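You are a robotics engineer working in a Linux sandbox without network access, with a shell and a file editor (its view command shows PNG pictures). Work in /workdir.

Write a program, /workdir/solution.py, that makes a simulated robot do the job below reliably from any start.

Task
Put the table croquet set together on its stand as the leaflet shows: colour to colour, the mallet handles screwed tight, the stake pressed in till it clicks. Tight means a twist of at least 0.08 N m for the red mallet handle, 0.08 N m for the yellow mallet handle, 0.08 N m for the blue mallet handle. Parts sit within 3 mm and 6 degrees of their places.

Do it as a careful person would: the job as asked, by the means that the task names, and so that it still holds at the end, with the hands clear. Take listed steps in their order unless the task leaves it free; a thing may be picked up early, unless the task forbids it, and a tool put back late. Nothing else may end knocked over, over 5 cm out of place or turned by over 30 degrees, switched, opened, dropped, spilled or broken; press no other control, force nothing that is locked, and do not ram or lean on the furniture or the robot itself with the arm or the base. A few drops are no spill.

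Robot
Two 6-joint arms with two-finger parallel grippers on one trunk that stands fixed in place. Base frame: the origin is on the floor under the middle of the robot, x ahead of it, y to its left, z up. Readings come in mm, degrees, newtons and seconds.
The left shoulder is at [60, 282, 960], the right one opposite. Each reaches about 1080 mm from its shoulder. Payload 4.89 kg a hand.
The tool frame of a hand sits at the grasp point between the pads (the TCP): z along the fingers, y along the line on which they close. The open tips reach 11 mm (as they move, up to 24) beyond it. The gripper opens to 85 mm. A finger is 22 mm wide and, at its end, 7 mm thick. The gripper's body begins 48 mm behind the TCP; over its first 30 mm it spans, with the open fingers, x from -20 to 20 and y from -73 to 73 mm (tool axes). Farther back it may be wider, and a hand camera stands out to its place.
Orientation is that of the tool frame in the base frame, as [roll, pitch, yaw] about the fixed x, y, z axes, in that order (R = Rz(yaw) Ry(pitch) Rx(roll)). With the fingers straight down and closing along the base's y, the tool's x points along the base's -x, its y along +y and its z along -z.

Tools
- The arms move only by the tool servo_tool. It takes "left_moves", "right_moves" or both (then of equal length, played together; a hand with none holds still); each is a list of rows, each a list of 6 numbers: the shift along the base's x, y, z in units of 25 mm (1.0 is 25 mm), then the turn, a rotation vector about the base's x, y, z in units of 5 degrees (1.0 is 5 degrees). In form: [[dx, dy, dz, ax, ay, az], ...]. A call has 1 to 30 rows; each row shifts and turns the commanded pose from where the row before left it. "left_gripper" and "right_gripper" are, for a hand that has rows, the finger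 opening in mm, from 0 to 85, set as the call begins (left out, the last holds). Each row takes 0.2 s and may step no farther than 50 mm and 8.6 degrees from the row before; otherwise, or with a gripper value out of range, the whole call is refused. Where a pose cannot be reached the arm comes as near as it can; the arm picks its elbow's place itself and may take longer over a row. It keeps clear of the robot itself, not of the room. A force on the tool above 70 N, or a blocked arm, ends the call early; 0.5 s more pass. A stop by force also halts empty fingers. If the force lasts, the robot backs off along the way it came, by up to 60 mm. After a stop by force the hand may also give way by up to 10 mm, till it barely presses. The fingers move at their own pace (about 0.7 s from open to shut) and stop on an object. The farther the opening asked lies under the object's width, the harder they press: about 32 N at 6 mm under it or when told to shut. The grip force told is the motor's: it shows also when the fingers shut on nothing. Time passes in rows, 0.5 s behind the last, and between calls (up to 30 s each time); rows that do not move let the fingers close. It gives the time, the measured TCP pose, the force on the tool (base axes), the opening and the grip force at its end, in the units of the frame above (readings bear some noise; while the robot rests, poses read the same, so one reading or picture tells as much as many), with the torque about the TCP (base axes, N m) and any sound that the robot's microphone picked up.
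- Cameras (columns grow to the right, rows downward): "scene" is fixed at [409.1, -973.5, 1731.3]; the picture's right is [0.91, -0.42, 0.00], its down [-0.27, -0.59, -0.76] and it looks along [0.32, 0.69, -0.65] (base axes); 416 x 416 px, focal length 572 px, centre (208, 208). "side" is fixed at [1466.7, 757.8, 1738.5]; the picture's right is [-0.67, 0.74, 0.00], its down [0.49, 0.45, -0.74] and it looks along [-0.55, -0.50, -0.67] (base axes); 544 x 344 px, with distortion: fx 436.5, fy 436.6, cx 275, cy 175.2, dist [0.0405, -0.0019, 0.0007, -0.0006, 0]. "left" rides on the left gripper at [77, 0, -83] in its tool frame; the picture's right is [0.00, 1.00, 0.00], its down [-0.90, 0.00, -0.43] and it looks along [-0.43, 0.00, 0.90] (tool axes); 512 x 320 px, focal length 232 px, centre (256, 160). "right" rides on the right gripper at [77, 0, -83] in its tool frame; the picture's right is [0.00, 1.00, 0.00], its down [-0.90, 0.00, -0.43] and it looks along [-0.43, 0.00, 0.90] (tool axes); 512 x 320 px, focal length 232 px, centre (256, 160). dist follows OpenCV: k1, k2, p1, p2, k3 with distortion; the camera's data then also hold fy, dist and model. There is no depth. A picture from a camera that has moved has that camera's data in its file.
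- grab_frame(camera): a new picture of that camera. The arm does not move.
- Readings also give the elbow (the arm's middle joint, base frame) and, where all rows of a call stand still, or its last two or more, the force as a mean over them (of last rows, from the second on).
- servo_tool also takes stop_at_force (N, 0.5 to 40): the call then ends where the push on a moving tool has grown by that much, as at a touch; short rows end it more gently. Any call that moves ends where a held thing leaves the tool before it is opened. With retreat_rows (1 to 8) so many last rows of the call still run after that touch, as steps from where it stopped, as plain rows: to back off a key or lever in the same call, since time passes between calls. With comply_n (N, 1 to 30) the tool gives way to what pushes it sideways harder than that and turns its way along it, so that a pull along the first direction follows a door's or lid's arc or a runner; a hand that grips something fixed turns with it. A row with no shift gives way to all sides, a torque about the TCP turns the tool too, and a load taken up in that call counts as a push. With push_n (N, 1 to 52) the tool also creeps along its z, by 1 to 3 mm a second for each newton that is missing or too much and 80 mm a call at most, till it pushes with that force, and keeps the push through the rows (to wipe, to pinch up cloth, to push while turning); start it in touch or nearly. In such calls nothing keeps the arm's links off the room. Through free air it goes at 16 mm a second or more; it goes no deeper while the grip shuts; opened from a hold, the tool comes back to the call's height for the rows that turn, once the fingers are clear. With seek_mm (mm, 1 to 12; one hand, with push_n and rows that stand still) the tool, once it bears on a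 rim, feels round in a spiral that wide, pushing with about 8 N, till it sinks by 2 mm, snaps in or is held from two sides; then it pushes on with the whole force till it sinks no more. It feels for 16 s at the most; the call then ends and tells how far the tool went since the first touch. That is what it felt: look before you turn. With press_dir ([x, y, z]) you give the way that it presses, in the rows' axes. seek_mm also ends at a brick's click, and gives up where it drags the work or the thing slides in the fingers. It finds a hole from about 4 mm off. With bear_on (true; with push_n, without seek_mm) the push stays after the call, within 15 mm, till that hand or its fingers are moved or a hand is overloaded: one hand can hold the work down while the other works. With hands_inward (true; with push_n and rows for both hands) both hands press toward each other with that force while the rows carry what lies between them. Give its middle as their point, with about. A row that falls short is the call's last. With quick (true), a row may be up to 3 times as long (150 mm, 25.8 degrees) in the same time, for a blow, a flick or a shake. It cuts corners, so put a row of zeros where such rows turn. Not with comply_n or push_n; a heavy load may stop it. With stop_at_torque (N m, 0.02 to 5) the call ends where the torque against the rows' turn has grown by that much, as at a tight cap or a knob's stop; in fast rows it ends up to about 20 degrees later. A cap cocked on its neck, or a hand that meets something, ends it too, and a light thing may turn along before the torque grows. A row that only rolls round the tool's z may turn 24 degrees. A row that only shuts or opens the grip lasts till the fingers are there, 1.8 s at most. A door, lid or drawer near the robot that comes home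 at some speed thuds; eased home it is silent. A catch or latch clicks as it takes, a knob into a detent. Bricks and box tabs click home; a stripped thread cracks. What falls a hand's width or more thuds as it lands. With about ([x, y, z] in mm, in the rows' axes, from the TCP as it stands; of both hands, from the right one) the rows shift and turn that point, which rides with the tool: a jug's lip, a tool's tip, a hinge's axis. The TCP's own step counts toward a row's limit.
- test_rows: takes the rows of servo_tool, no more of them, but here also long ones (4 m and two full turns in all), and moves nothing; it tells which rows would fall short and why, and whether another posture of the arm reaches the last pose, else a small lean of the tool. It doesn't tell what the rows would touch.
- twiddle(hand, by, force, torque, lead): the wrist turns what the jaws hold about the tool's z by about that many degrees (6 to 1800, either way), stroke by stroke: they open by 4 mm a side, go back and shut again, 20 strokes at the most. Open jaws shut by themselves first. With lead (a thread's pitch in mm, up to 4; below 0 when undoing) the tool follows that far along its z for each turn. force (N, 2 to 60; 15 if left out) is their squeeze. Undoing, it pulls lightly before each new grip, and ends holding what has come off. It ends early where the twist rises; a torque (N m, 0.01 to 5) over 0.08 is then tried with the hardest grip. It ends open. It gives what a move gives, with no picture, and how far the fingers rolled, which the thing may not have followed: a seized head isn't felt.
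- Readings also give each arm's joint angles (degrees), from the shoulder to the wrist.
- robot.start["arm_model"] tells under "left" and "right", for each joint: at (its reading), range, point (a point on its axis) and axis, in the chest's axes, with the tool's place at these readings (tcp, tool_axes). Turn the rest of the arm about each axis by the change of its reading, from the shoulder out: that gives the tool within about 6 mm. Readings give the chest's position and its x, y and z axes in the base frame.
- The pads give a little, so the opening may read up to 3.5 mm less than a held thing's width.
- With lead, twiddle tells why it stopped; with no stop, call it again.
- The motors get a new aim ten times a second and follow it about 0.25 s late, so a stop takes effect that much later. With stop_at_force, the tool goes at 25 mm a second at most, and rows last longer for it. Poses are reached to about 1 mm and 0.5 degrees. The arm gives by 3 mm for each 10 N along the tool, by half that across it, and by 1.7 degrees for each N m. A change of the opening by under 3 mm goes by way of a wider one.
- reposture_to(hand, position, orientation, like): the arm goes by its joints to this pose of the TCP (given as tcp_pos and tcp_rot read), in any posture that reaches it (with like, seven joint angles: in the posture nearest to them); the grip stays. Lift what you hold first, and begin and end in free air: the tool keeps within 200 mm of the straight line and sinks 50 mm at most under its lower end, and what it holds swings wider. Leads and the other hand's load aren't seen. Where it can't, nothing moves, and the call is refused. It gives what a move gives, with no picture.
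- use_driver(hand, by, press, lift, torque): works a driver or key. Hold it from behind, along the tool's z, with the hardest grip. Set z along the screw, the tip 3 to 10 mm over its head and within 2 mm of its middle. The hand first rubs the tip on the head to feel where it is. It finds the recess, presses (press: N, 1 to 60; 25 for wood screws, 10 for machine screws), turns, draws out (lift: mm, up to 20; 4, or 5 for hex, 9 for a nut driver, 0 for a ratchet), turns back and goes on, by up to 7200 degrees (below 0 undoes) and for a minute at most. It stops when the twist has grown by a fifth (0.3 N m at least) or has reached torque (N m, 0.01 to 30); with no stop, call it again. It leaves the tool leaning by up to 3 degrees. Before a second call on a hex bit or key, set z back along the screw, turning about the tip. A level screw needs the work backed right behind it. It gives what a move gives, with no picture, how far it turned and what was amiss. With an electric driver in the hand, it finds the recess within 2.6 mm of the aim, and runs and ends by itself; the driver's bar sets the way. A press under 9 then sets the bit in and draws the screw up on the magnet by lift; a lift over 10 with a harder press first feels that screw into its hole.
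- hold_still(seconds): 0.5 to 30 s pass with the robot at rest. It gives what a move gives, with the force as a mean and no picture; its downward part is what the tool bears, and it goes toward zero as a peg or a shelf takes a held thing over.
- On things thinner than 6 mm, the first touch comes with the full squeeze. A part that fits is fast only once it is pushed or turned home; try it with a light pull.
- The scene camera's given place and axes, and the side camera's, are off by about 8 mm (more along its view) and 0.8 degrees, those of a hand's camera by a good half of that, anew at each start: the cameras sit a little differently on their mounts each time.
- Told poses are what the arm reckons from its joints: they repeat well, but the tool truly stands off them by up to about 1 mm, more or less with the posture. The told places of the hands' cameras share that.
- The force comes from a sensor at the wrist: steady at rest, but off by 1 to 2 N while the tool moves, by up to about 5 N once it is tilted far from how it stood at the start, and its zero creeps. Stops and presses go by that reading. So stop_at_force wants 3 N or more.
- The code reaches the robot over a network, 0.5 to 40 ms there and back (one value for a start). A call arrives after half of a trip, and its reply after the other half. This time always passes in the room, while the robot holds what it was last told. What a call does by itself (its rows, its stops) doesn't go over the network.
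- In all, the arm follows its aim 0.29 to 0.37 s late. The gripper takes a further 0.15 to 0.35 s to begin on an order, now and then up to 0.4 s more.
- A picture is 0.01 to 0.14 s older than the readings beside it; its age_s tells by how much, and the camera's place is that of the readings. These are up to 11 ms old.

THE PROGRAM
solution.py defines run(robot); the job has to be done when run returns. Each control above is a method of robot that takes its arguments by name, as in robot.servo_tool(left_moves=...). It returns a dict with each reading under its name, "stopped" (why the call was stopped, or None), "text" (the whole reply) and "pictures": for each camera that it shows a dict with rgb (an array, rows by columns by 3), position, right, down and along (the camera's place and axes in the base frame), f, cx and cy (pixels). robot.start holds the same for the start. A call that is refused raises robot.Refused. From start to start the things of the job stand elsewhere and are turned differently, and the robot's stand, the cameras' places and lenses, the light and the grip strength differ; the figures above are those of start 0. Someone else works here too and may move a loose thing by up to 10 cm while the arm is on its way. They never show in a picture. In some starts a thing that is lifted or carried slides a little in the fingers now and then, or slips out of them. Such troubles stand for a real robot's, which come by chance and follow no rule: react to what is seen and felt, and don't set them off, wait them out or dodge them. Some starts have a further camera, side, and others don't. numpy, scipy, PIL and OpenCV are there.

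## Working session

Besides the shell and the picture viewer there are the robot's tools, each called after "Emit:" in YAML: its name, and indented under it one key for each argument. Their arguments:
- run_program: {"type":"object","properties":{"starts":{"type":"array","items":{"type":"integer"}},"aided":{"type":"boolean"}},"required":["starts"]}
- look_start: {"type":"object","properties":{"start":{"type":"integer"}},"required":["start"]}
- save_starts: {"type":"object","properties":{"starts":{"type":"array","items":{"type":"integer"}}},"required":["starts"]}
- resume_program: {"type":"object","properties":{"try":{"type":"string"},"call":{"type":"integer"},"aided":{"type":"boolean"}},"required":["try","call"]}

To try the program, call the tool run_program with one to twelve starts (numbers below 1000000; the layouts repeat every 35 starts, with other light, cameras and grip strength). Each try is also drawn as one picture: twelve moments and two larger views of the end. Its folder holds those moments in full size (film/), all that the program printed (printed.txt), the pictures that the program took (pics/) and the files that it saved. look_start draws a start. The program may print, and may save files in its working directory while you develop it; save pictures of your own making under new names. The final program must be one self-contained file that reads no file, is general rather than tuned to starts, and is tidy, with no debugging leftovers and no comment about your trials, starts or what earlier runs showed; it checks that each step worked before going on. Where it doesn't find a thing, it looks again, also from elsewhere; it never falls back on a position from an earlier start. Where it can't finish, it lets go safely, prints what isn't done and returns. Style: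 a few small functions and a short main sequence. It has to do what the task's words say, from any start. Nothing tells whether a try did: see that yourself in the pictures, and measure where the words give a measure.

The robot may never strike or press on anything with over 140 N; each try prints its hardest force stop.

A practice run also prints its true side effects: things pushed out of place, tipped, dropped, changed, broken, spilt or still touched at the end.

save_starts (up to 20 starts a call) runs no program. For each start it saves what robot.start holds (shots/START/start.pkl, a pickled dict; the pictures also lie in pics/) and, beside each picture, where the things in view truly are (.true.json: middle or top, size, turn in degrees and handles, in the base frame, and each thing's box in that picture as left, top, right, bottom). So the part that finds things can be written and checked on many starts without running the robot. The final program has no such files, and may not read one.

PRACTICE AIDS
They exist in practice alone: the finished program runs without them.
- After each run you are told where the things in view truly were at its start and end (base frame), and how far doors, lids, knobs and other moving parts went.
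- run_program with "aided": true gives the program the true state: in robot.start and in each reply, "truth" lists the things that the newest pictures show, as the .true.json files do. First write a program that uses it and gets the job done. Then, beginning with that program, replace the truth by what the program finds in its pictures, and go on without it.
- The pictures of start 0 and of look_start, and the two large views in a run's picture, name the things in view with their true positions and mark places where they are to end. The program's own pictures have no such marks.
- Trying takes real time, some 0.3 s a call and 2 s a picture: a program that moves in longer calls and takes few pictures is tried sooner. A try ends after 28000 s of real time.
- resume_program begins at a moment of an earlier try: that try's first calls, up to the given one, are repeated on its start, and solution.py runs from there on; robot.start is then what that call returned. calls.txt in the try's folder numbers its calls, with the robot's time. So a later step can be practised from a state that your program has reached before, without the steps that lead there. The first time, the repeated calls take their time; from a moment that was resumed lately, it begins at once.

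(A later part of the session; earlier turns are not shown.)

Emit:
run_program:
  starts: [214,220,226,228,229,236,237,238,240,241,242,244]
  aided: true

```text
start 214: the program ran to its end; ended at 924 s after 341 calls; force stops 0; side effects: none; picture: runs/035_start214/film.png
truly, at the start (base frame, mm): croquet stand middle [804.0, 2.0, 758.0], turned 3.0 degrees; red mallet head middle [863.0, 255.0, 761.0], turned 127.0 degrees; red croquet ball middle [643.0, 235.0, 756.0], turned 42.0 degrees; yellow mallet head middle [792.0, 148.0, 753.0], turned -143.0 degrees; yellow croquet ball middle [625.0, 373.0, 764.0], turned -141.0 degrees; blue mallet head middle [602.0, 151.0, 753.0], turned 79.0 degrees; blue croquet ball middle [915.0, 154.0, 756.0], turned -149.0 degrees; wire hoop middle [663.0, -233.0, 782.0], turned -89.0 degrees; wire hoop middle [738.0, -231.0, 782.0], turned -89.0 degrees; wire hoop middle [664.0, -343.0, 782.0], turned -89.0 degrees; wire hoop middle [739.0, -341.0, 782.0], turned -89.0 degrees; red mallet handle middle [850.0, -315.0, 849.0], turned -89.0 degrees; yellow mallet handle middle [849.0, -195.0, 849.0], turned -89.0 degrees; blue mallet handle middle [849.0, -255.0, 849.0], turned -89.0 degrees; striped stake middle [851.0, -375.0, 803.0], turned -89.0 degrees; croquet parts board middle [775.0, 370.0, 746.0], turned -90.0 degrees
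truly, at the end (base frame, mm): croquet stand middle [718.0, 3.0, 758.0], turned 4.0 degrees; red mallet head middle [627.0, 47.0, 773.0], turned -175.0 degrees; red croquet ball middle [630.0, -9.0, 778.0], turned 15.0 degrees; yellow mallet head middle [715.0, 53.0, 773.0], turned -175.0 degrees; yellow croquet ball middle [718.0, -3.0, 778.0], turned 93.0 degrees; blue mallet head middle [802.0, 58.0, 773.0], turned -175.0 degrees; blue croquet ball middle [806.0, 2.0, 778.0], turned -174.0 degrees; wire hoop middle [674.0, -57.0, 794.0], turned -177.0 degrees; wire hoop middle [616.0, -60.0, 794.0], turned -176.0 degrees; wire hoop middle [826.0, -48.0, 794.0], turned 4.0 degrees; wire hoop middle [768.0, -51.0, 794.0], turned 4.0 degrees; red mallet handle middle [627.0, 47.0, 875.0], turned -41.0 degrees; yellow mallet handle middle [715.0, 53.0, 875.0], turned -62.0 degrees; blue mallet handle middle [802.0, 58.0, 875.0], turned -58.0 degrees; striped stake middle [721.0, -55.0, 816.0], turned -71.0 degrees; croquet parts board middle [774.0, 370.0, 746.0], turned -90.0 degrees
yellow mallet handle: the handle is not where it was
The set is together.

start 220: the program ran to its end; ended at 892 s after 340 calls; force stops 0; side effects: none; picture: runs/035_start220/film.png
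truly, at the start (base frame, mm): croquet stand middle [807.0, 97.0, 758.0], turned 28.0 degrees; red mallet head middle [742.0, 281.0, 753.0], turned 2.0 degrees; red croquet ball middle [756.0, 583.0, 764.0], turned 91.0 degrees; yellow mallet head middle [679.0, 369.0, 761.0], turned -45.0 degrees; yellow croquet ball middle [894.0, 272.0, 756.0], turned -153.0 degrees; blue mallet head middle [949.0, 480.0, 761.0], turned -60.0 degrees; blue croquet ball middle [874.0, 381.0, 764.0], turned 88.0 degrees; wire hoop middle [724.0, -140.0, 782.0], turned -84.0 degrees; wire hoop middle [798.0, -133.0, 782.0], turned -84.0 degrees; wire hoop middle [734.0, -249.0, 782.0], turned -84.0 degrees; wire hoop middle [809.0, -242.0, 782.0], turned -84.0 degrees; red mallet handle middle [917.0, -206.0, 849.0], turned -84.0 degrees; yellow mallet handle middle [906.0, -87.0, 849.0], turned -84.0 degrees; blue mallet handle middle [911.0, -146.0, 849.0], turned -84.0 degrees; striped stake middle [923.0, -266.0, 803.0], turned -84.0 degrees; croquet parts board middle [825.0, -185.0, 751.0], turned -84.0 degrees
truly, at the end (base frame, mm): croquet stand middle [779.0, 98.0, 758.0], turned 28.0 degrees; red mallet head middle [678.0, 101.0, 773.0], turned 29.0 degrees; red croquet ball middle [704.0, 51.0, 778.0], turned 2.0 degrees; yellow mallet head middle [756.0, 142.0, 773.0], turned 29.0 degrees; yellow croquet ball middle [782.0, 92.0, 778.0], turned -125.0 degrees; blue mallet head middle [834.0, 183.0, 773.0], turned 29.0 degrees; blue croquet ball middle [860.0, 133.0, 778.0], turned 85.0 degrees; wire hoop middle [766.0, 23.0, 794.0], turned -152.0 degrees; wire hoop middle [714.0, -3.0, 794.0], turned -152.0 degrees; wire hoop middle [899.0, 95.0, 794.0], turned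 28.0 degrees; wire hoop middle [847.0, 70.0, 794.0], turned 28.0 degrees; red mallet handle middle [678.0, 101.0, 875.0], turned -48.0 degrees; yellow mallet handle middle [756.0, 142.0, 875.0], turned -72.0 degrees; blue mallet handle middle [834.0, 183.0, 875.0], turned -61.0 degrees; striped stake middle [806.0, 46.0, 816.0], turned -56.0 degrees; croquet parts board middle [825.0, 470.0, 746.0], turned -90.0 degrees
truly, parts that move: toaster lever slides from 0 (shut) to 76 (open) mm: -0 at the start, -0 to -0 on the way, -0 at the end; toaster browning dial turns from 0 (shut) to 250 (open) degrees: 100 at the start, 100 to 100 on the way, 100 at the end
The set is together.

start 226: the program ran to its end; ended at 425 s after 199 calls; force stops 0; side effects: cq ball blue on the floor; picture: runs/035_start226/film.png
truly, at the start (base frame, mm): croquet stand middle [835.0, 51.0, 758.0], turned 21.0 degrees; red mallet head middle [686.0, 543.0, 758.0], turned -110.0 degrees; red croquet ball middle [956.0, 225.0, 756.0], turned -23.0 degrees; yellow mallet head middle [821.0, 506.0, 761.0], turned -41.0 degrees; yellow croquet ball middle [749.0, 465.0, 764.0], turned 140.0 degrees; blue mallet head middle [827.0, 270.0, 758.0], turned -124.0 degrees; blue croquet ball middle [671.0, 414.0, 764.0], turned -53.0 degrees; wire hoop middle [729.0, -185.0, 782.0], turned -90.0 degrees; wire hoop middle [804.0, -185.0, 782.0], turned -90.0 degrees; wire hoop middle [729.0, -295.0, 782.0], turned -90.0 degrees; wire hoop middle [804.0, -295.0, 782.0], turned -90.0 degrees; red mallet handle middle [915.0, -270.0, 849.0], turned -90.0 degrees; yellow mallet handle middle [915.0, -150.0, 849.0], turned -90.0 degrees; blue mallet handle middle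 [915.0, -210.0, 849.0], turned -90.0 degrees; striped stake middle [915.0, -330.0, 803.0], turned -90.0 degrees; croquet parts board middle [820.0, 413.0, 746.0], turned -87.0 degrees
truly, at the end (base frame, mm): croquet stand middle [776.0, 68.0, 758.0], turned 21.0 degrees; red mallet head middle [677.0, 82.0, 773.0], turned -159.0 degrees; red croquet ball middle [696.0, 30.0, 778.0], turned -32.0 degrees; yellow mallet head middle [758.0, 114.0, 773.0], turned -158.0 degrees; yellow croquet ball middle [778.0, 62.0, 778.0], turned 101.0 degrees; blue mallet head middle [839.0, 145.0, 773.0], turned -159.0 degrees; blue croquet ball middle [195.0, 381.0, 16.0], turned -50.0 degrees; wire hoop middle [729.0, -185.0, 782.0], turned -90.0 degrees; wire hoop middle [804.0, -185.0, 782.0], turned -90.0 degrees; wire hoop middle [729.0, -295.0, 782.0], turned -90.0 degrees; wire hoop middle [804.0, -295.0, 782.0], turned -90.0 degrees; red mallet handle middle [915.0, -270.0, 849.0], turned -90.0 degrees; yellow mallet handle middle [915.0, -150.0, 849.0], turned -90.0 degrees; blue mallet handle middle [915.0, -210.0, 849.0], turned -90.0 degrees; striped stake middle [915.0, -330.0, 803.0], turned -90.0 degrees; croquet parts board middle [825.0, 407.0, 746.0], turned -87.0 degrees
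truly, parts that move: toaster cancel button slides from 0 (shut) to 2 (open) mm: -0 at the start, -0 to -0 on the way, -0 at the end
blue ball: the ball is not where it was
blue ball: it was not found
ABORT it was not found

start 228: the program ran to its end; ended at 942 s after 327 calls; force stops 0; side effects: none; picture: runs/035_start228/film.png
truly, at the start (base frame, mm): croquet stand middle [749.0, 127.0, 758.0], turned -86.0 degrees; red mallet head middle [891.0, 264.0, 753.0], turned -92.0 degrees; red croquet ball middle [892.0, 588.0, 764.0], turned -45.0 degrees; yellow mallet head middle [964.0, 518.0, 761.0], turned 154.0 degrees; yellow croquet ball middle [803.0, 651.0, 756.0], turned -131.0 degrees; blue mallet head middle [660.0, 480.0, 758.0], turned -106.0 degrees; blue croquet ball middle [853.0, 353.0, 764.0], turned 91.0 degrees; wire hoop middle [720.0, -126.0, 782.0], turned -93.0 degrees; wire hoop middle [795.0, -130.0, 782.0], turned -93.0 degrees; wire hoop middle [714.0, -236.0, 782.0], turned -93.0 degrees; wire hoop middle [789.0, -240.0, 782.0], turned -93.0 degrees; red mallet handle middle [901.0, -222.0, 849.0], turned -93.0 degrees; yellow mallet handle middle [908.0, -102.0, 849.0], turned -93.0 degrees; blue mallet handle middle [905.0, -162.0, 849.0], turned -93.0 degrees; striped stake middle [898.0, -282.0, 803.0], turned -93.0 degrees
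truly, at the end (base frame, mm): croquet stand middle [749.0, 127.0, 758.0], turned -86.0 degrees; red mallet head middle [792.0, 219.0, 773.0], turned 96.0 degrees; red croquet ball middle [736.0, 214.0, 778.0], turned -72.0 degrees; yellow mallet head middle [798.0, 131.0, 773.0], turned 96.0 degrees; yellow croquet ball middle [743.0, 127.0, 778.0], turned 144.0 degrees; blue mallet head middle [805.0, 43.0, 773.0], turned 96.0 degrees; blue croquet ball middle [749.0, 39.0, 778.0], turned 63.0 degrees; wire hoop middle [682.0, 227.0, 794.0], turned -86.0 degrees; wire hoop middle [826.0, -132.0, 758.0], turned -94.0 degrees; wire hoop middle [714.0, -236.0, 782.0], turned -93.0 degrees; wire hoop middle [788.0, -240.0, 782.0], turned -93.0 degrees; red mallet handle middle [792.0, 219.0, 875.0], turned -55.0 degrees; yellow mallet handle middle [798.0, 131.0, 875.0], turned -70.0 degrees; blue mallet handle middle [805.0, 43.0, 875.0], turned -88.0 degrees; striped stake middle [898.0, -282.0, 803.0], turned -93.0 degrees; croquet parts board middle [813.0, -187.0, 751.0], turned -93.0 degrees
truly, parts that move: toaster browning dial turns from 0 (shut) to 250 (open) degrees: 100 at the start, 100 to 100 on the way, 100 at the end
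red mallet head: it slipped out of the fingers
yellow mallet head: it slipped out of the fingers
yellow mallet head: it slipped out of the fingers
hoop 2: it slipped out of the fingers
ABORT the fingers did not close on it

start 229: the program ran to its end; ended at 831 s after 283 calls; force stops 0; side effects: none; picture: runs/035_start229/film.png
truly, at the start (base frame, mm): croquet stand middle [783.0, 12.0, 758.0], turned 90.0 degrees; red mallet head middle [740.0, 223.0, 758.0], turned 79.0 degrees; red croquet ball middle [635.0, 192.0, 756.0], turned -30.0 degrees; yellow mallet head middle [761.0, 301.0, 761.0], turned 4.0 degrees; yellow croquet ball middle [601.0, 288.0, 756.0], turned 134.0 degrees; blue mallet head middle [905.0, 367.0, 761.0], turned -161.0 degrees; blue croquet ball middle [921.0, 284.0, 764.0], turned -178.0 degrees; wire hoop middle [679.0, -235.0, 782.0], turned -90.0 degrees; wire hoop middle [754.0, -235.0, 782.0], turned -90.0 degrees; wire hoop middle [678.0, -345.0, 782.0], turned -90.0 degrees; wire hoop middle [753.0, -345.0, 782.0], turned -90.0 degrees; red mallet handle middle [865.0, -320.0, 849.0], turned -90.0 degrees; yellow mallet handle middle [865.0, -200.0, 849.0], turned -90.0 degrees; blue mallet handle middle [865.0, -260.0, 849.0], turned -90.0 degrees; striped stake middle [865.0, -380.0, 803.0], turned -90.0 degrees; croquet parts board middle [775.0, -290.0, 751.0], turned -90.0 degrees
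truly, at the end (base frame, mm): croquet stand middle [784.0, 12.0, 758.0], turned 90.0 degrees; red mallet head middle [733.0, -76.0, 773.0], turned -89.0 degrees; red croquet ball middle [789.0, -76.0, 778.0], turned -62.0 degrees; yellow mallet head middle [734.0, 12.0, 773.0], turned -89.0 degrees; yellow croquet ball middle [790.0, 12.0, 778.0], turned 104.0 degrees; blue mallet head middle [734.0, 99.0, 773.0], turned 91.0 degrees; blue croquet ball middle [790.0, 100.0, 778.0], turned -178.0 degrees; wire hoop middle [842.0, -36.0, 794.0], turned -90.0 degrees; wire hoop middle [842.0, -93.0, 794.0], turned -90.0 degrees; wire hoop middle [840.0, 116.0, 794.0], turned 90.0 degrees; wire hoop middle [842.0, 59.0, 794.0], turned 90.0 degrees; red mallet handle middle [733.0, -76.0, 875.0], turned -70.0 degrees; yellow mallet handle middle [734.0, 12.0, 875.0], turned -53.0 degrees; blue mallet handle middle [734.0, 99.0, 875.0], turned -56.0 degrees; striped stake middle [842.0, 12.0, 816.0], turned -30.0 degrees; croquet parts board middle [775.0, 370.0, 746.0], turned -90.0 degrees
The set is together.

start 236: the program ran to its end; ended at 1030 s after 383 calls; force stops 0; side effects: none; picture: runs/035_start236/film.png
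truly, at the start (base frame, mm): croquet stand middle [743.0, 41.0, 758.0], turned -178.0 degrees; red mallet head middle [716.0, 220.0, 753.0], turned -51.0 degrees; red croquet ball middle [623.0, 254.0, 756.0], turned -40.0 degrees; yellow mallet head middle [796.0, 551.0, 759.0], turned 106.0 degrees; yellow croquet ball middle [866.0, 168.0, 756.0], turned -17.0 degrees; blue mallet head middle [906.0, 500.0, 761.0], turned 110.0 degrees; blue croquet ball middle [918.0, 330.0, 764.0], turned -1.0 degrees; wire hoop middle [659.0, -183.0, 782.0], turned -91.0 degrees; wire hoop middle [734.0, -184.0, 782.0], turned -91.0 degrees; wire hoop middle [657.0, -293.0, 782.0], turned -91.0 degrees; wire hoop middle [732.0, -294.0, 782.0], turned -91.0 degrees; red mallet handle middle [844.0, -270.0, 849.0], turned -91.0 degrees; yellow mallet handle middle [845.0, -150.0, 849.0], turned -91.0 degrees; blue mallet handle middle [845.0, -210.0, 849.0], turned -91.0 degrees; striped stake middle [843.0, -330.0, 803.0], turned -91.0 degrees; croquet parts board middle [784.0, 419.0, 746.0], turned -84.0 degrees
truly, at the end (base frame, mm): croquet stand middle [714.0, -18.0, 758.0], turned -178.0 degrees; red mallet head middle [803.0, -64.0, 773.0], turned 2.0 degrees; red croquet ball middle [802.0, -9.0, 778.0], turned -67.0 degrees; yellow mallet head middle [716.0, -68.0, 773.0], turned 3.0 degrees; yellow croquet ball middle [714.0, -12.0, 778.0], turned -44.0 degrees; blue mallet head middle [627.0, -70.0, 773.0], turned -177.0 degrees; blue croquet ball middle [626.0, -14.0, 778.0], turned -29.0 degrees; wire hoop middle [693.0, -183.0, 764.0], turned -90.0 degrees; wire hoop middle [817.0, 43.0, 794.0], turned -178.0 degrees; wire hoop middle [666.0, 40.0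, 794.0], turned -178.0 degrees; wire hoop middle [759.0, 41.0, 794.0], turned -178.0 degrees; red mallet handle middle [803.0, -64.0, 875.0], turned -72.0 degrees; yellow mallet handle middle [716.0, -68.0, 875.0], turned -73.0 degrees; blue mallet handle middle [627.0, -70.0, 875.0], turned -69.0 degrees; striped stake middle [841.0, -330.0, 803.0], turned -91.0 degrees; croquet parts board middle [784.0, 419.0, 746.0], turned -84.0 degrees
truly, parts that move: toaster browning dial turns from 0 (shut) to 250 (open) degrees: 100 at the start, 100 to 100 on the way, 100 at the end
hoop 1: it slipped out of the fingers
hoop 2: it slipped out of the fingers
hoop 2: it slipped out of the fingers
ABORT it was not found

start 237: the program ran to its end; ended at 975 s after 344 calls; force stops 0; side effects: none; picture: runs/035_start237/film.png
truly, at the start (base frame, mm): croquet stand middle [852.0, 59.0, 758.0], turned 90.0 degrees; red mallet head middle [900.0, 416.0, 761.0], turned -31.0 degrees; red croquet ball middle [678.0, 167.0, 756.0], turned 14.0 degrees; yellow mallet head middle [634.0, 502.0, 758.0], turned -21.0 degrees; yellow croquet ball middle [783.0, 545.0, 756.0], turned -49.0 degrees; blue mallet head middle [604.0, 195.0, 753.0], turned 109.0 degrees; blue croquet ball middle [660.0, 317.0, 764.0], turned -116.0 degrees; wire hoop middle [679.0, -235.0, 782.0], turned -90.0 degrees; wire hoop middle [754.0, -235.0, 782.0], turned -90.0 degrees; wire hoop middle [678.0, -345.0, 782.0], turned -90.0 degrees; wire hoop middle [753.0, -345.0, 782.0], turned -90.0 degrees; red mallet handle middle [865.0, -320.0, 849.0], turned -90.0 degrees; yellow mallet handle middle [865.0, -200.0, 849.0], turned -90.0 degrees; blue mallet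 handle middle [865.0, -260.0, 849.0], turned -90.0 degrees; striped stake middle [865.0, -380.0, 803.0], turned -90.0 degrees; croquet parts board middle [775.0, -290.0, 751.0], turned -90.0 degrees
truly, at the end (base frame, mm): croquet stand middle [747.0, 0.0, 758.0], turned 90.0 degrees; red mallet head middle [696.0, -88.0, 773.0], turned -89.0 degrees; red croquet ball middle [752.0, -88.0, 778.0], turned 42.0 degrees; yellow mallet head middle [697.0, 1.0, 773.0], turned -89.0 degrees; yellow croquet ball middle [753.0, 0.0, 778.0], turned -142.0 degrees; blue mallet head middle [697.0, 89.0, 773.0], turned 91.0 degrees; blue croquet ball middle [753.0, 88.0, 778.0], turned -147.0 degrees; wire hoop middle [805.0, -47.0, 794.0], turned -91.0 degrees; wire hoop middle [803.0, -105.0, 794.0], turned -90.0 degrees; wire hoop middle [806.0, 105.0, 794.0], turned 90.0 degrees; wire hoop middle [805.0, 47.0, 794.0], turned 90.0 degrees; red mallet handle middle [696.0, -88.0, 875.0], turned -72.0 degrees; yellow mallet handle middle [697.0, 1.0, 875.0], turned -63.0 degrees; blue mallet handle middle [697.0, 89.0, 875.0], turned -56.0 degrees; striped stake middle [805.0, 0.0, 816.0], turned -61.0 degrees; croquet parts board middle [775.0, 370.0, 746.0], turned -90.0 degrees
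red mallet head: it slipped out of the fingers
yellow mallet head: it slipped out of the fingers
The set is together.

start 238: the program ran to its end; ended at 961 s after 333 calls; force stops 0; side effects: none; picture: runs/035_start238/film.png
truly, at the start (base frame, mm): croquet stand middle [801.0, 31.0, 758.0], turned -94.0 degrees; red mallet head middle [852.0, 458.0, 758.0], turned 26.0 degrees; red croquet ball middle [656.0, 351.0, 756.0], turned 30.0 degrees; yellow mallet head middle [682.0, 436.0, 761.0], turned 88.0 degrees; yellow croquet ball middle [942.0, 43.0, 756.0], turned 51.0 degrees; blue mallet head middle [965.0, 361.0, 761.0], turned -97.0 degrees; blue croquet ball middle [688.0, 219.0, 764.0], turned -91.0 degrees; wire hoop middle [722.0, -274.0, 782.0], turned -97.0 degrees; wire hoop middle [796.0, -284.0, 782.0], turned -97.0 degrees; wire hoop middle [708.0, -383.0, 782.0], turned -97.0 degrees; wire hoop middle [782.0, -393.0, 782.0], turned -97.0 degrees; red mallet handle middle [896.0, -382.0, 849.0], turned -97.0 degrees; yellow mallet handle middle [911.0, -263.0, 849.0], turned -97.0 degrees; blue mallet handle middle [904.0, -323.0, 849.0], turned -97.0 degrees; striped stake middle [889.0, -442.0, 803.0], turned -97.0 degrees
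truly, at the end (base frame, mm): croquet stand middle [726.0, 32.0, 758.0], turned -94.0 degrees; red mallet head middle [782.0, 116.0, 773.0], turned -93.0 degrees; red croquet ball middle [727.0, 120.0, 778.0], turned 25.0 degrees; yellow mallet head middle [776.0, 28.0, 773.0], turned -93.0 degrees; yellow croquet ball middle [720.0, 32.0, 778.0], turned 78.0 degrees; blue mallet head middle [770.0, -59.0, 773.0], turned -93.0 degrees; blue croquet ball middle [714.0, -56.0, 778.0], turned -124.0 degrees; wire hoop middle [673.0, 83.0, 794.0], turned -94.0 degrees; wire hoop middle [677.0, 141.0, 794.0], turned -94.0 degrees; wire hoop middle [660.0, -69.0, 794.0], turned 86.0 degrees; wire hoop middle [666.0, -11.0, 794.0], turned 86.0 degrees; red mallet handle middle [782.0, 116.0, 875.0], turned -59.0 degrees; yellow mallet handle middle [776.0, 28.0, 875.0], turned -67.0 degrees; blue mallet handle middle [770.0, -59.0, 875.0], turned -81.0 degrees; striped stake middle [669.0, 36.0, 816.0], turned -54.0 degrees; croquet parts board middle [810.0, -339.0, 751.0], turned -97.0 degrees
truly, parts that move: toaster cancel button slides from 0 (shut) to 2 (open) mm: -0 at the start, -0 to -0 on the way, -0 at the end
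The set is together.

start 240: the program ran to its end; ended at 940 s after 353 calls; force stops 0; side effects: none; picture: runs/035_start240/film.png
truly, at the start (base frame, mm): croquet stand middle [759.0, 57.0, 758.0], turned -82.0 degrees; red mallet head middle [919.0, 178.0, 753.0], turned 157.0 degrees; red croquet ball middle [688.0, 535.0, 764.0], turned -151.0 degrees; yellow mallet head middle [716.0, 282.0, 758.0], turned -110.0 degrees; yellow croquet ball middle [860.0, 386.0, 764.0], turned 146.0 degrees; blue mallet head middle [816.0, 476.0, 761.0], turned 127.0 degrees; blue croquet ball middle [825.0, 329.0, 764.0], turned -42.0 degrees; wire hoop middle [679.0, -185.0, 782.0], turned -89.0 degrees; wire hoop middle [754.0, -184.0, 782.0], turned -89.0 degrees; wire hoop middle [681.0, -295.0, 782.0], turned -89.0 degrees; wire hoop middle [756.0, -294.0, 782.0], turned -89.0 degrees; red mallet handle middle [867.0, -268.0, 849.0], turned -89.0 degrees; yellow mallet handle middle [865.0, -148.0, 849.0], turned -89.0 degrees; blue mallet handle middle [866.0, -208.0, 849.0], turned -89.0 degrees; striped stake middle [868.0, -328.0, 803.0], turned -89.0 degrees; croquet parts board middle [775.0, 420.0, 746.0], turned -90.0 degrees
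truly, at the end (base frame, mm): croquet stand middle [714.0, 56.0, 758.0], turned -82.0 degrees; red mallet head middle [751.0, 150.0, 773.0], turned 100.0 degrees; red croquet ball middle [695.0, 142.0, 778.0], turned 128.0 degrees; yellow mallet head middle [763.0, 62.0, 773.0], turned 99.0 degrees; yellow croquet ball middle [708.0, 55.0, 778.0], turned 120.0 degrees; blue mallet head middle [776.0, -25.0, 773.0], turned -80.0 degrees; blue croquet ball middle [720.0, -32.0, 778.0], turned -63.0 degrees; wire hoop middle [649.0, 93.0, 794.0], turned -82.0 degrees; wire hoop middle [643.0, 152.0, 794.0], turned -82.0 degrees; wire hoop middle [672.0, -56.0, 794.0], turned 98.0 degrees; wire hoop middle [664.0, 1.0, 794.0], turned 98.0 degrees; red mallet handle middle [751.0, 150.0, 875.0], turned -48.0 degrees; yellow mallet handle middle [763.0, 62.0, 875.0], turned -71.0 degrees; blue mallet handle middle [776.0, -25.0, 875.0], turned -70.0 degrees; striped stake middle [656.0, 47.0, 816.0], turned -67.0 degrees; croquet parts board middle [775.0, 420.0, 746.0], turned -90.0 degrees
truly, parts that move: toaster browning dial turns from 0 (shut) to 250 (open) degrees: 100 at the start, 100 to 100 on the way, 100 at the end
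The set is together.

start 241: the program ran to its end; ended at 860 s after 315 calls; force stops 0; side effects: none; picture: runs/035_start241/film.png
truly, at the start (base frame, mm): croquet stand middle [692.0, 39.0, 758.0], turned -104.0 degrees; red mallet head middle [638.0, 419.0, 761.0], turned 89.0 degrees; red croquet ball middle [733.0, 228.0, 756.0], turned 48.0 degrees; yellow mallet head middle [775.0, 276.0, 761.0], turned -107.0 degrees; yellow croquet ball middle [845.0, 70.0, 756.0], turned 38.0 degrees; blue mallet head middle [619.0, 322.0, 759.0], turned -44.0 degrees; blue croquet ball middle [745.0, 396.0, 764.0], turned -67.0 degrees; wire hoop middle [664.0, -229.0, 782.0], turned -92.0 degrees; wire hoop middle [739.0, -232.0, 782.0], turned -92.0 degrees; wire hoop middle [660.0, -339.0, 782.0], turned -92.0 degrees; wire hoop middle [735.0, -342.0, 782.0], turned -92.0 degrees; red mallet handle middle [847.0, -321.0, 849.0], turned -92.0 degrees; yellow mallet handle middle [852.0, -201.0, 849.0], turned -92.0 degrees; blue mallet handle middle [849.0, -261.0, 849.0], turned -92.0 degrees; striped stake middle [845.0, -381.0, 803.0], turned -92.0 degrees; croquet parts board middle [780.0, 370.0, 746.0], turned -88.0 degrees
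truly, at the end (base frame, mm): croquet stand middle [692.0, 39.0, 758.0], turned -104.0 degrees; red mallet head middle [761.0, 113.0, 773.0], turned 78.0 degrees; red croquet ball middle [707.0, 126.0, 778.0], turned 31.0 degrees; yellow mallet head middle [740.0, 27.0, 773.0], turned 77.0 degrees; yellow croquet ball middle [686.0, 41.0, 778.0], turned 55.0 degrees; blue mallet head middle [720.0, -58.0, 773.0], turned -102.0 degrees; blue croquet ball middle [665.0, -45.0, 778.0], turned -80.0 degrees; wire hoop middle [660.0, 155.0, 794.0], turned -104.0 degrees; wire hoop middle [648.0, 98.0, 794.0], turned -104.0 degrees; wire hoop middle [624.0, 7.0, 794.0], turned 76.0 degrees; wire hoop middle [609.0, -49.0, 794.0], turned 76.0 degrees; red mallet handle middle [761.0, 113.0, 875.0], turned -57.0 degrees; yellow mallet handle middle [740.0, 27.0, 875.0], turned -78.0 degrees; blue mallet handle middle [720.0, -58.0, 875.0], turned -75.0 degrees; striped stake middle [635.0, 53.0, 816.0], turned -69.0 degrees; croquet parts board middle [777.0, 365.0, 746.0], turned -86.0 degrees
The set is together.

start 242: the program ran to its end; ended at 1020 s after 357 calls; force stops 0; side effects: cq hoop2 on the floor; cq hoop3 on the floor; picture: runs/035_start242/film.png
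truly, at the start (base frame, mm): croquet stand middle [833.0, 19.0, 758.0], turned 81.0 degrees; red mallet head middle [845.0, 417.0, 761.0], turned 119.0 degrees; red croquet ball middle [694.0, 48.0, 756.0], turned 146.0 degrees; yellow mallet head middle [667.0, 387.0, 760.0], turned -151.0 degrees; yellow croquet ball middle [706.0, 302.0, 764.0], turned 70.0 degrees; blue mallet head middle [936.0, 361.0, 761.0], turned -97.0 degrees; blue croquet ball middle [999.0, 107.0, 756.0], turned 174.0 degrees; wire hoop middle [729.0, -285.0, 782.0], turned -90.0 degrees; wire hoop middle [804.0, -285.0, 782.0], turned -90.0 degrees; wire hoop middle [728.0, -395.0, 782.0], turned -90.0 degrees; wire hoop middle [803.0, -395.0, 782.0], turned -90.0 degrees; red mallet handle middle [915.0, -370.0, 849.0], turned -90.0 degrees; yellow mallet handle middle [915.0, -250.0, 849.0], turned -90.0 degrees; blue mallet handle middle [915.0, -310.0, 849.0], turned -90.0 degrees; striped stake middle [915.0, -430.0, 803.0], turned -90.0 degrees
truly, at the end (base frame, mm): croquet stand middle [803.0, 19.0, 758.0], turned 72.0 degrees; red mallet head middle [727.0, -49.0, 773.0], turned 73.0 degrees; red croquet ball middle [780.0, -66.0, 778.0], turned 156.0 degrees; yellow mallet head middle [755.0, 35.0, 773.0], turned 73.0 degrees; yellow croquet ball middle [808.0, 17.0, 778.0], turned 52.0 degrees; blue mallet head middle [783.0, 118.0, 773.0], turned 73.0 degrees; blue croquet ball middle [836.0, 101.0, 778.0], turned -174.0 degrees; wire hoop middle [842.0, -43.0, 794.0], turned 72.0 degrees; wire hoop middle [823.0, -98.0, 794.0], turned -108.0 degrees; wire hoop middle [867.0, -456.0, 2.0], turned 105.0 degrees; wire hoop middle [1289.0, -1371.0, 34.0], turned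 107.0 degrees; red mallet handle middle [727.0, -49.0, 875.0], turned -104.0 degrees; yellow mallet handle middle [755.0, 35.0, 875.0], turned -61.0 degrees; blue mallet handle middle [783.0, 118.0, 875.0], turned -60.0 degrees; striped stake middle [914.0, -434.0, 803.0], turned -91.0 degrees; kettle switch middle [508.0, 713.0, 778.0], turned to 0.0 degrees (shut 0.0, open 14.0)
truly, parts that move: toaster cancel button slides from 0 (shut) to 2 (open) mm: -0 at the start, -0 to -0 on the way, -0 at the end; kettle switch turns from 0 (shut) to 14 (open) degrees: 0 at the start, 0 to 0 on the way, 0 at the end
red mallet handle: it does not sit in its place
hoop 3: it slipped out of the fingers
hoop 3: it slipped out of the fingers
hoop 3: it slipped out of the fingers
ABORT the hoop is not where it was

start 244: the program ran to its end; ended at 846 s after 314 calls; force stops 0; side effects: none; picture: runs/035_start244/film.png
truly, at the start (base frame, mm): croquet stand middle [791.0, 10.0, 758.0], turned -8.0 degrees; red mallet head middle [662.0, 546.0, 753.0], turned 14.0 degrees; red croquet ball middle [696.0, 156.0, 756.0], turned -19.0 degrees; yellow mallet head middle [905.0, 387.0, 761.0], turned -178.0 degrees; yellow croquet ball middle [661.0, 349.0, 764.0], turned -52.0 degrees; blue mallet head middle [802.0, 386.0, 761.0], turned -84.0 degrees; blue croquet ball middle [838.0, 174.0, 756.0], turned -167.0 degrees; wire hoop middle [674.0, -227.0, 782.0], turned -95.0 degrees; wire hoop middle [749.0, -234.0, 782.0], turned -95.0 degrees; wire hoop middle [664.0, -337.0, 782.0], turned -95.0 degrees; wire hoop middle [738.0, -344.0, 782.0], turned -95.0 degrees; red mallet handle middle [851.0, -329.0, 849.0], turned -95.0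 degrees; yellow mallet handle middle [863.0, -210.0, 849.0], turned -95.0 degrees; blue mallet handle middle [857.0, -270.0, 849.0], turned -95.0 degrees; striped stake middle [846.0, -389.0, 803.0], turned -95.0 degrees; croquet parts board middle [765.0, -291.0, 751.0], turned -95.0 degrees
truly, at the end (base frame, mm): croquet stand middle [719.0, 10.0, 758.0], turned 1.0 degrees; red mallet head middle [630.0, 58.0, 773.0], turned 2.0 degrees; red croquet ball middle [631.0, 2.0, 778.0], turned -48.0 degrees; yellow mallet head middle [719.0, 60.0, 773.0], turned -179.0 degrees; yellow croquet ball middle [719.0, 4.0, 778.0], turned -80.0 degrees; blue mallet head middle [807.0, 62.0, 773.0], turned -178.0 degrees; blue croquet ball middle [807.0, 6.0, 778.0], turned 164.0 degrees; wire hoop middle [673.0, -48.0, 794.0], turned -179.0 degrees; wire hoop middle [616.0, -49.0, 794.0], turned -178.0 degrees; wire hoop middle [825.0, -46.0, 794.0], turned -180.0 degrees; wire hoop middle [767.0, -46.0, 794.0], turned -179.0 degrees; red mallet handle middle [630.0, 58.0, 875.0], turned -65.0 degrees; yellow mallet handle middle [719.0, 60.0, 875.0], turned -64.0 degrees; blue mallet handle middle [807.0, 62.0, 875.0], turned -57.0 degrees; striped stake middle [720.0, -48.0, 816.0], turned -79.0 degrees; croquet parts board middle [775.0, 370.0, 746.0], turned -90.0 degrees
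The set is together.
```

```bash
cd /workdir/dev; wc -l src/*.py; cat g.sh; cat f.sh; cat tail_job.py; ls /workdir/runs | tail -15
```

```text
  230 src/a_geometry.py
  275 src/b_vision.py
  314 src/c_motion.py
  206 src/d_find.py
  475 src/e_job.py
 1500 total
#!/bin/bash
# g.sh run 'part name' : the lines of that part's installs, compact
awk -v p="$2" '/^===== install/{on=index($0,p)>0} on && ($0!~/^   #/ || $0~/stopped|thud|pic/) && ($0!~/^(search|in_seat)/ || index($0,p)>0) && $0!~/^see stand|^calibrate|^===== (survey|recover)|^leg_tip/ {print NR": "$0}' /workdir/runs/$1/dev.log | sed 's/np.float64//g; s/array//g; s/mallet //; s/  */ /g; s/\[ /[/g; s/, /,/g; s/stop_at_force/sf/; s/moves=//; s/gripper=/g/; s/stopped in row.*force on the tool changed.*/STOP/; s/stopped in row.*left the tool.*/LEFT/' | awk '/ pic [0-9]+/{p=p" "$4; next} {if(p!=""){printf "(pic%s) ",p; p=""} print}' | uniq -f1 | cut -c1-${W:-170}
#!/bin/bash
# f.sh run range [quiet]
sed -n "$2p" /workdir/runs/$1/dev.log | sed 's/np.float64//g; s/array//g; s/mallet //; s/  */ /g; s/\[ /[/g; s/, /,/g; s/stop_at_force/sf/; s/moves=//; s/gripper=/g/' | awk -v q="$3" 'q==""||$0!~/^ #/||$0~/pic|stop|heard|twiddle/' | cut -c1-${W:-170}; echo
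def _tname(part): return {'ball': part.name.replace('ball', 'croquet ball'), 'hoop': 'wire hoop', 'stake': 'striped stake', 'stand': 'croquet stand'}.get(part.kind, part.name)
def _err(part, pose=None):
    pose = part.pose if pose is None else pose
    if pose is None: return 'NONE'
    T = _B[0].left.robot.truth; c = part.centre(pose) + (0, 0, 8 * (part.kind == 'stand')); C = [t for t in T or [] if t['name'] == _tname(part)]
    tilt = round(float(angle(pose[:3, 2], UP)), 1)
    if not C: return f'at {c} tilt {tilt}'
    t = min(C, key=lambda t: norm(c - t['centre'])); yaw = (np.degrees(np.arctan2(pose[1, 0], pose[0, 0])) - t['yaw'] + 90) % 180 - 90
    return f'at {c.round()} err {c - t["centre"]}' + (f' tilt {tilt}/{t["tilt"]}' if part.kind not in ('ball', 'stand') else '') + (f' dyaw {yaw:.1f}' if part.kind in ('head', 'hoop', 'stand') else '')
_scores = []
_likeliest = likeliest
def likeliest(views, part, poses, *m):
    r = _likeliest(views, part, poses, *m); _scores.append(round(float(r[1]), 2)); return r
def _wrap(name, after):
    f = globals()[name]
    def g(*a, **k):
        n = len(_scores); t = _time.process_time()
        try: r = f(*a, **k)
        except Trouble as e: note(name, 'TROUBLE', e, _scores[n:][-8:]); raise
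        s = after(r, _scores[n:], *a)
        if s: note(name, s, f'[{_time.process_time() - t:.1f}s]' if _time.process_time() - t > 2 else '')
        return r
    globals()[name] = g
_wrap('see', lambda r, s, b, v, p: f'{p.name} {s} {_err(p)}')
_wrap('see_load', lambda r, s, a, v: f'{s} {_err(a.load[0])} hold {a.load[1][:3, 3]}')
_wrap('search', lambda r, s, b, v, p: f'{p.name} {s} ' + ('' if r[0] is None else str(p.centre(r[0]).round()) + ' tilt %.0f' % angle(r[0][:3, 2], UP)))
_wrap('calibrate', lambda r, s, b, a, f: f'{a.side} {a.mount[:3, 3]} {step(np.eye(4), a.mount)[1].round(2).tolist()}')
_wrap('plan', lambda r, s, b, p, g: f'{p.name} {r[0].side} hold {r[1][:3, 3]} z {r[1][:3, 2].round(2).tolist()} w {r[2]} o {r[3]}' if r else f'{p.name} NO PLAN of {len(g)}')
_wrap('leg_tip', lambda r, s, v, p: f'{r}')
_wrap('hold_out', lambda r, s, b, g, w: f'{g.side} {g.pose[:3, 3]} z {g.pose[:3, 2].round(2).tolist()}')
_wrap('study', lambda r, s, b, v, p: (b.holder() or fallen(b, p)) and f'{p.name} {_err(p)}')
_wrap('locate', lambda r, s, b, p: f'{p.name} {_err(p)}')
_wrap('grasp', lambda r, s, b, p, g: f'{p.name} tare {r[2]:.1f} o {r[0].opening}')
_wrap('put_down', lambda r, s, b, a: f'{a.side}')
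_wrap('best_slide', lambda r, s, b, p: f'{len(r) and step(b.stand.pose, r[-1])}')
_wrap('in_seat', lambda r, s, b, v, p: (r[1] > 0.2 or p.mounted) and f'{p.name} {s} {(inv(b.seat(p)) @ r[0])[:3, 3]} lean {np.degrees((inv(b.seat(p)) @ r[0])[1, 2]):.1f} {_err(p, r[0])}')
class _Abort(Exception): pass
_fails = []
_MAXFAIL = 5
def _count(name):
    f = globals()[name]
    def g(bench, part):
        note('=====', name, getattr(part, 'name', ''), 'real', round(_time.time() - _T0))
        try: f(bench, part)
        except Trouble as e:
            note('FAILED', e); _fails.append(e)
            if len(_fails) >= _MAXFAIL: print('ABORT', e); raise _Abort()
            raise
    globals()[name] = g
_count('install'); _count('survey'); _count('recover')
run = logged(run)
_wrap('sound', lambda r, s, b, a: f'hold {a.load[1][:3, 3]}')
_wrap('hole_up', lambda r, s, b, p: f'{p.name} {r}')
_wrap('roll', lambda r, s, b, p: f'{p.name}')
034_start237
034_start241
034_start242
035_start214
035_start220
035_start226
035_start228
035_start229
035_start236
035_start237
035_start238
035_start240
035_start241
035_start242
035_start244
```

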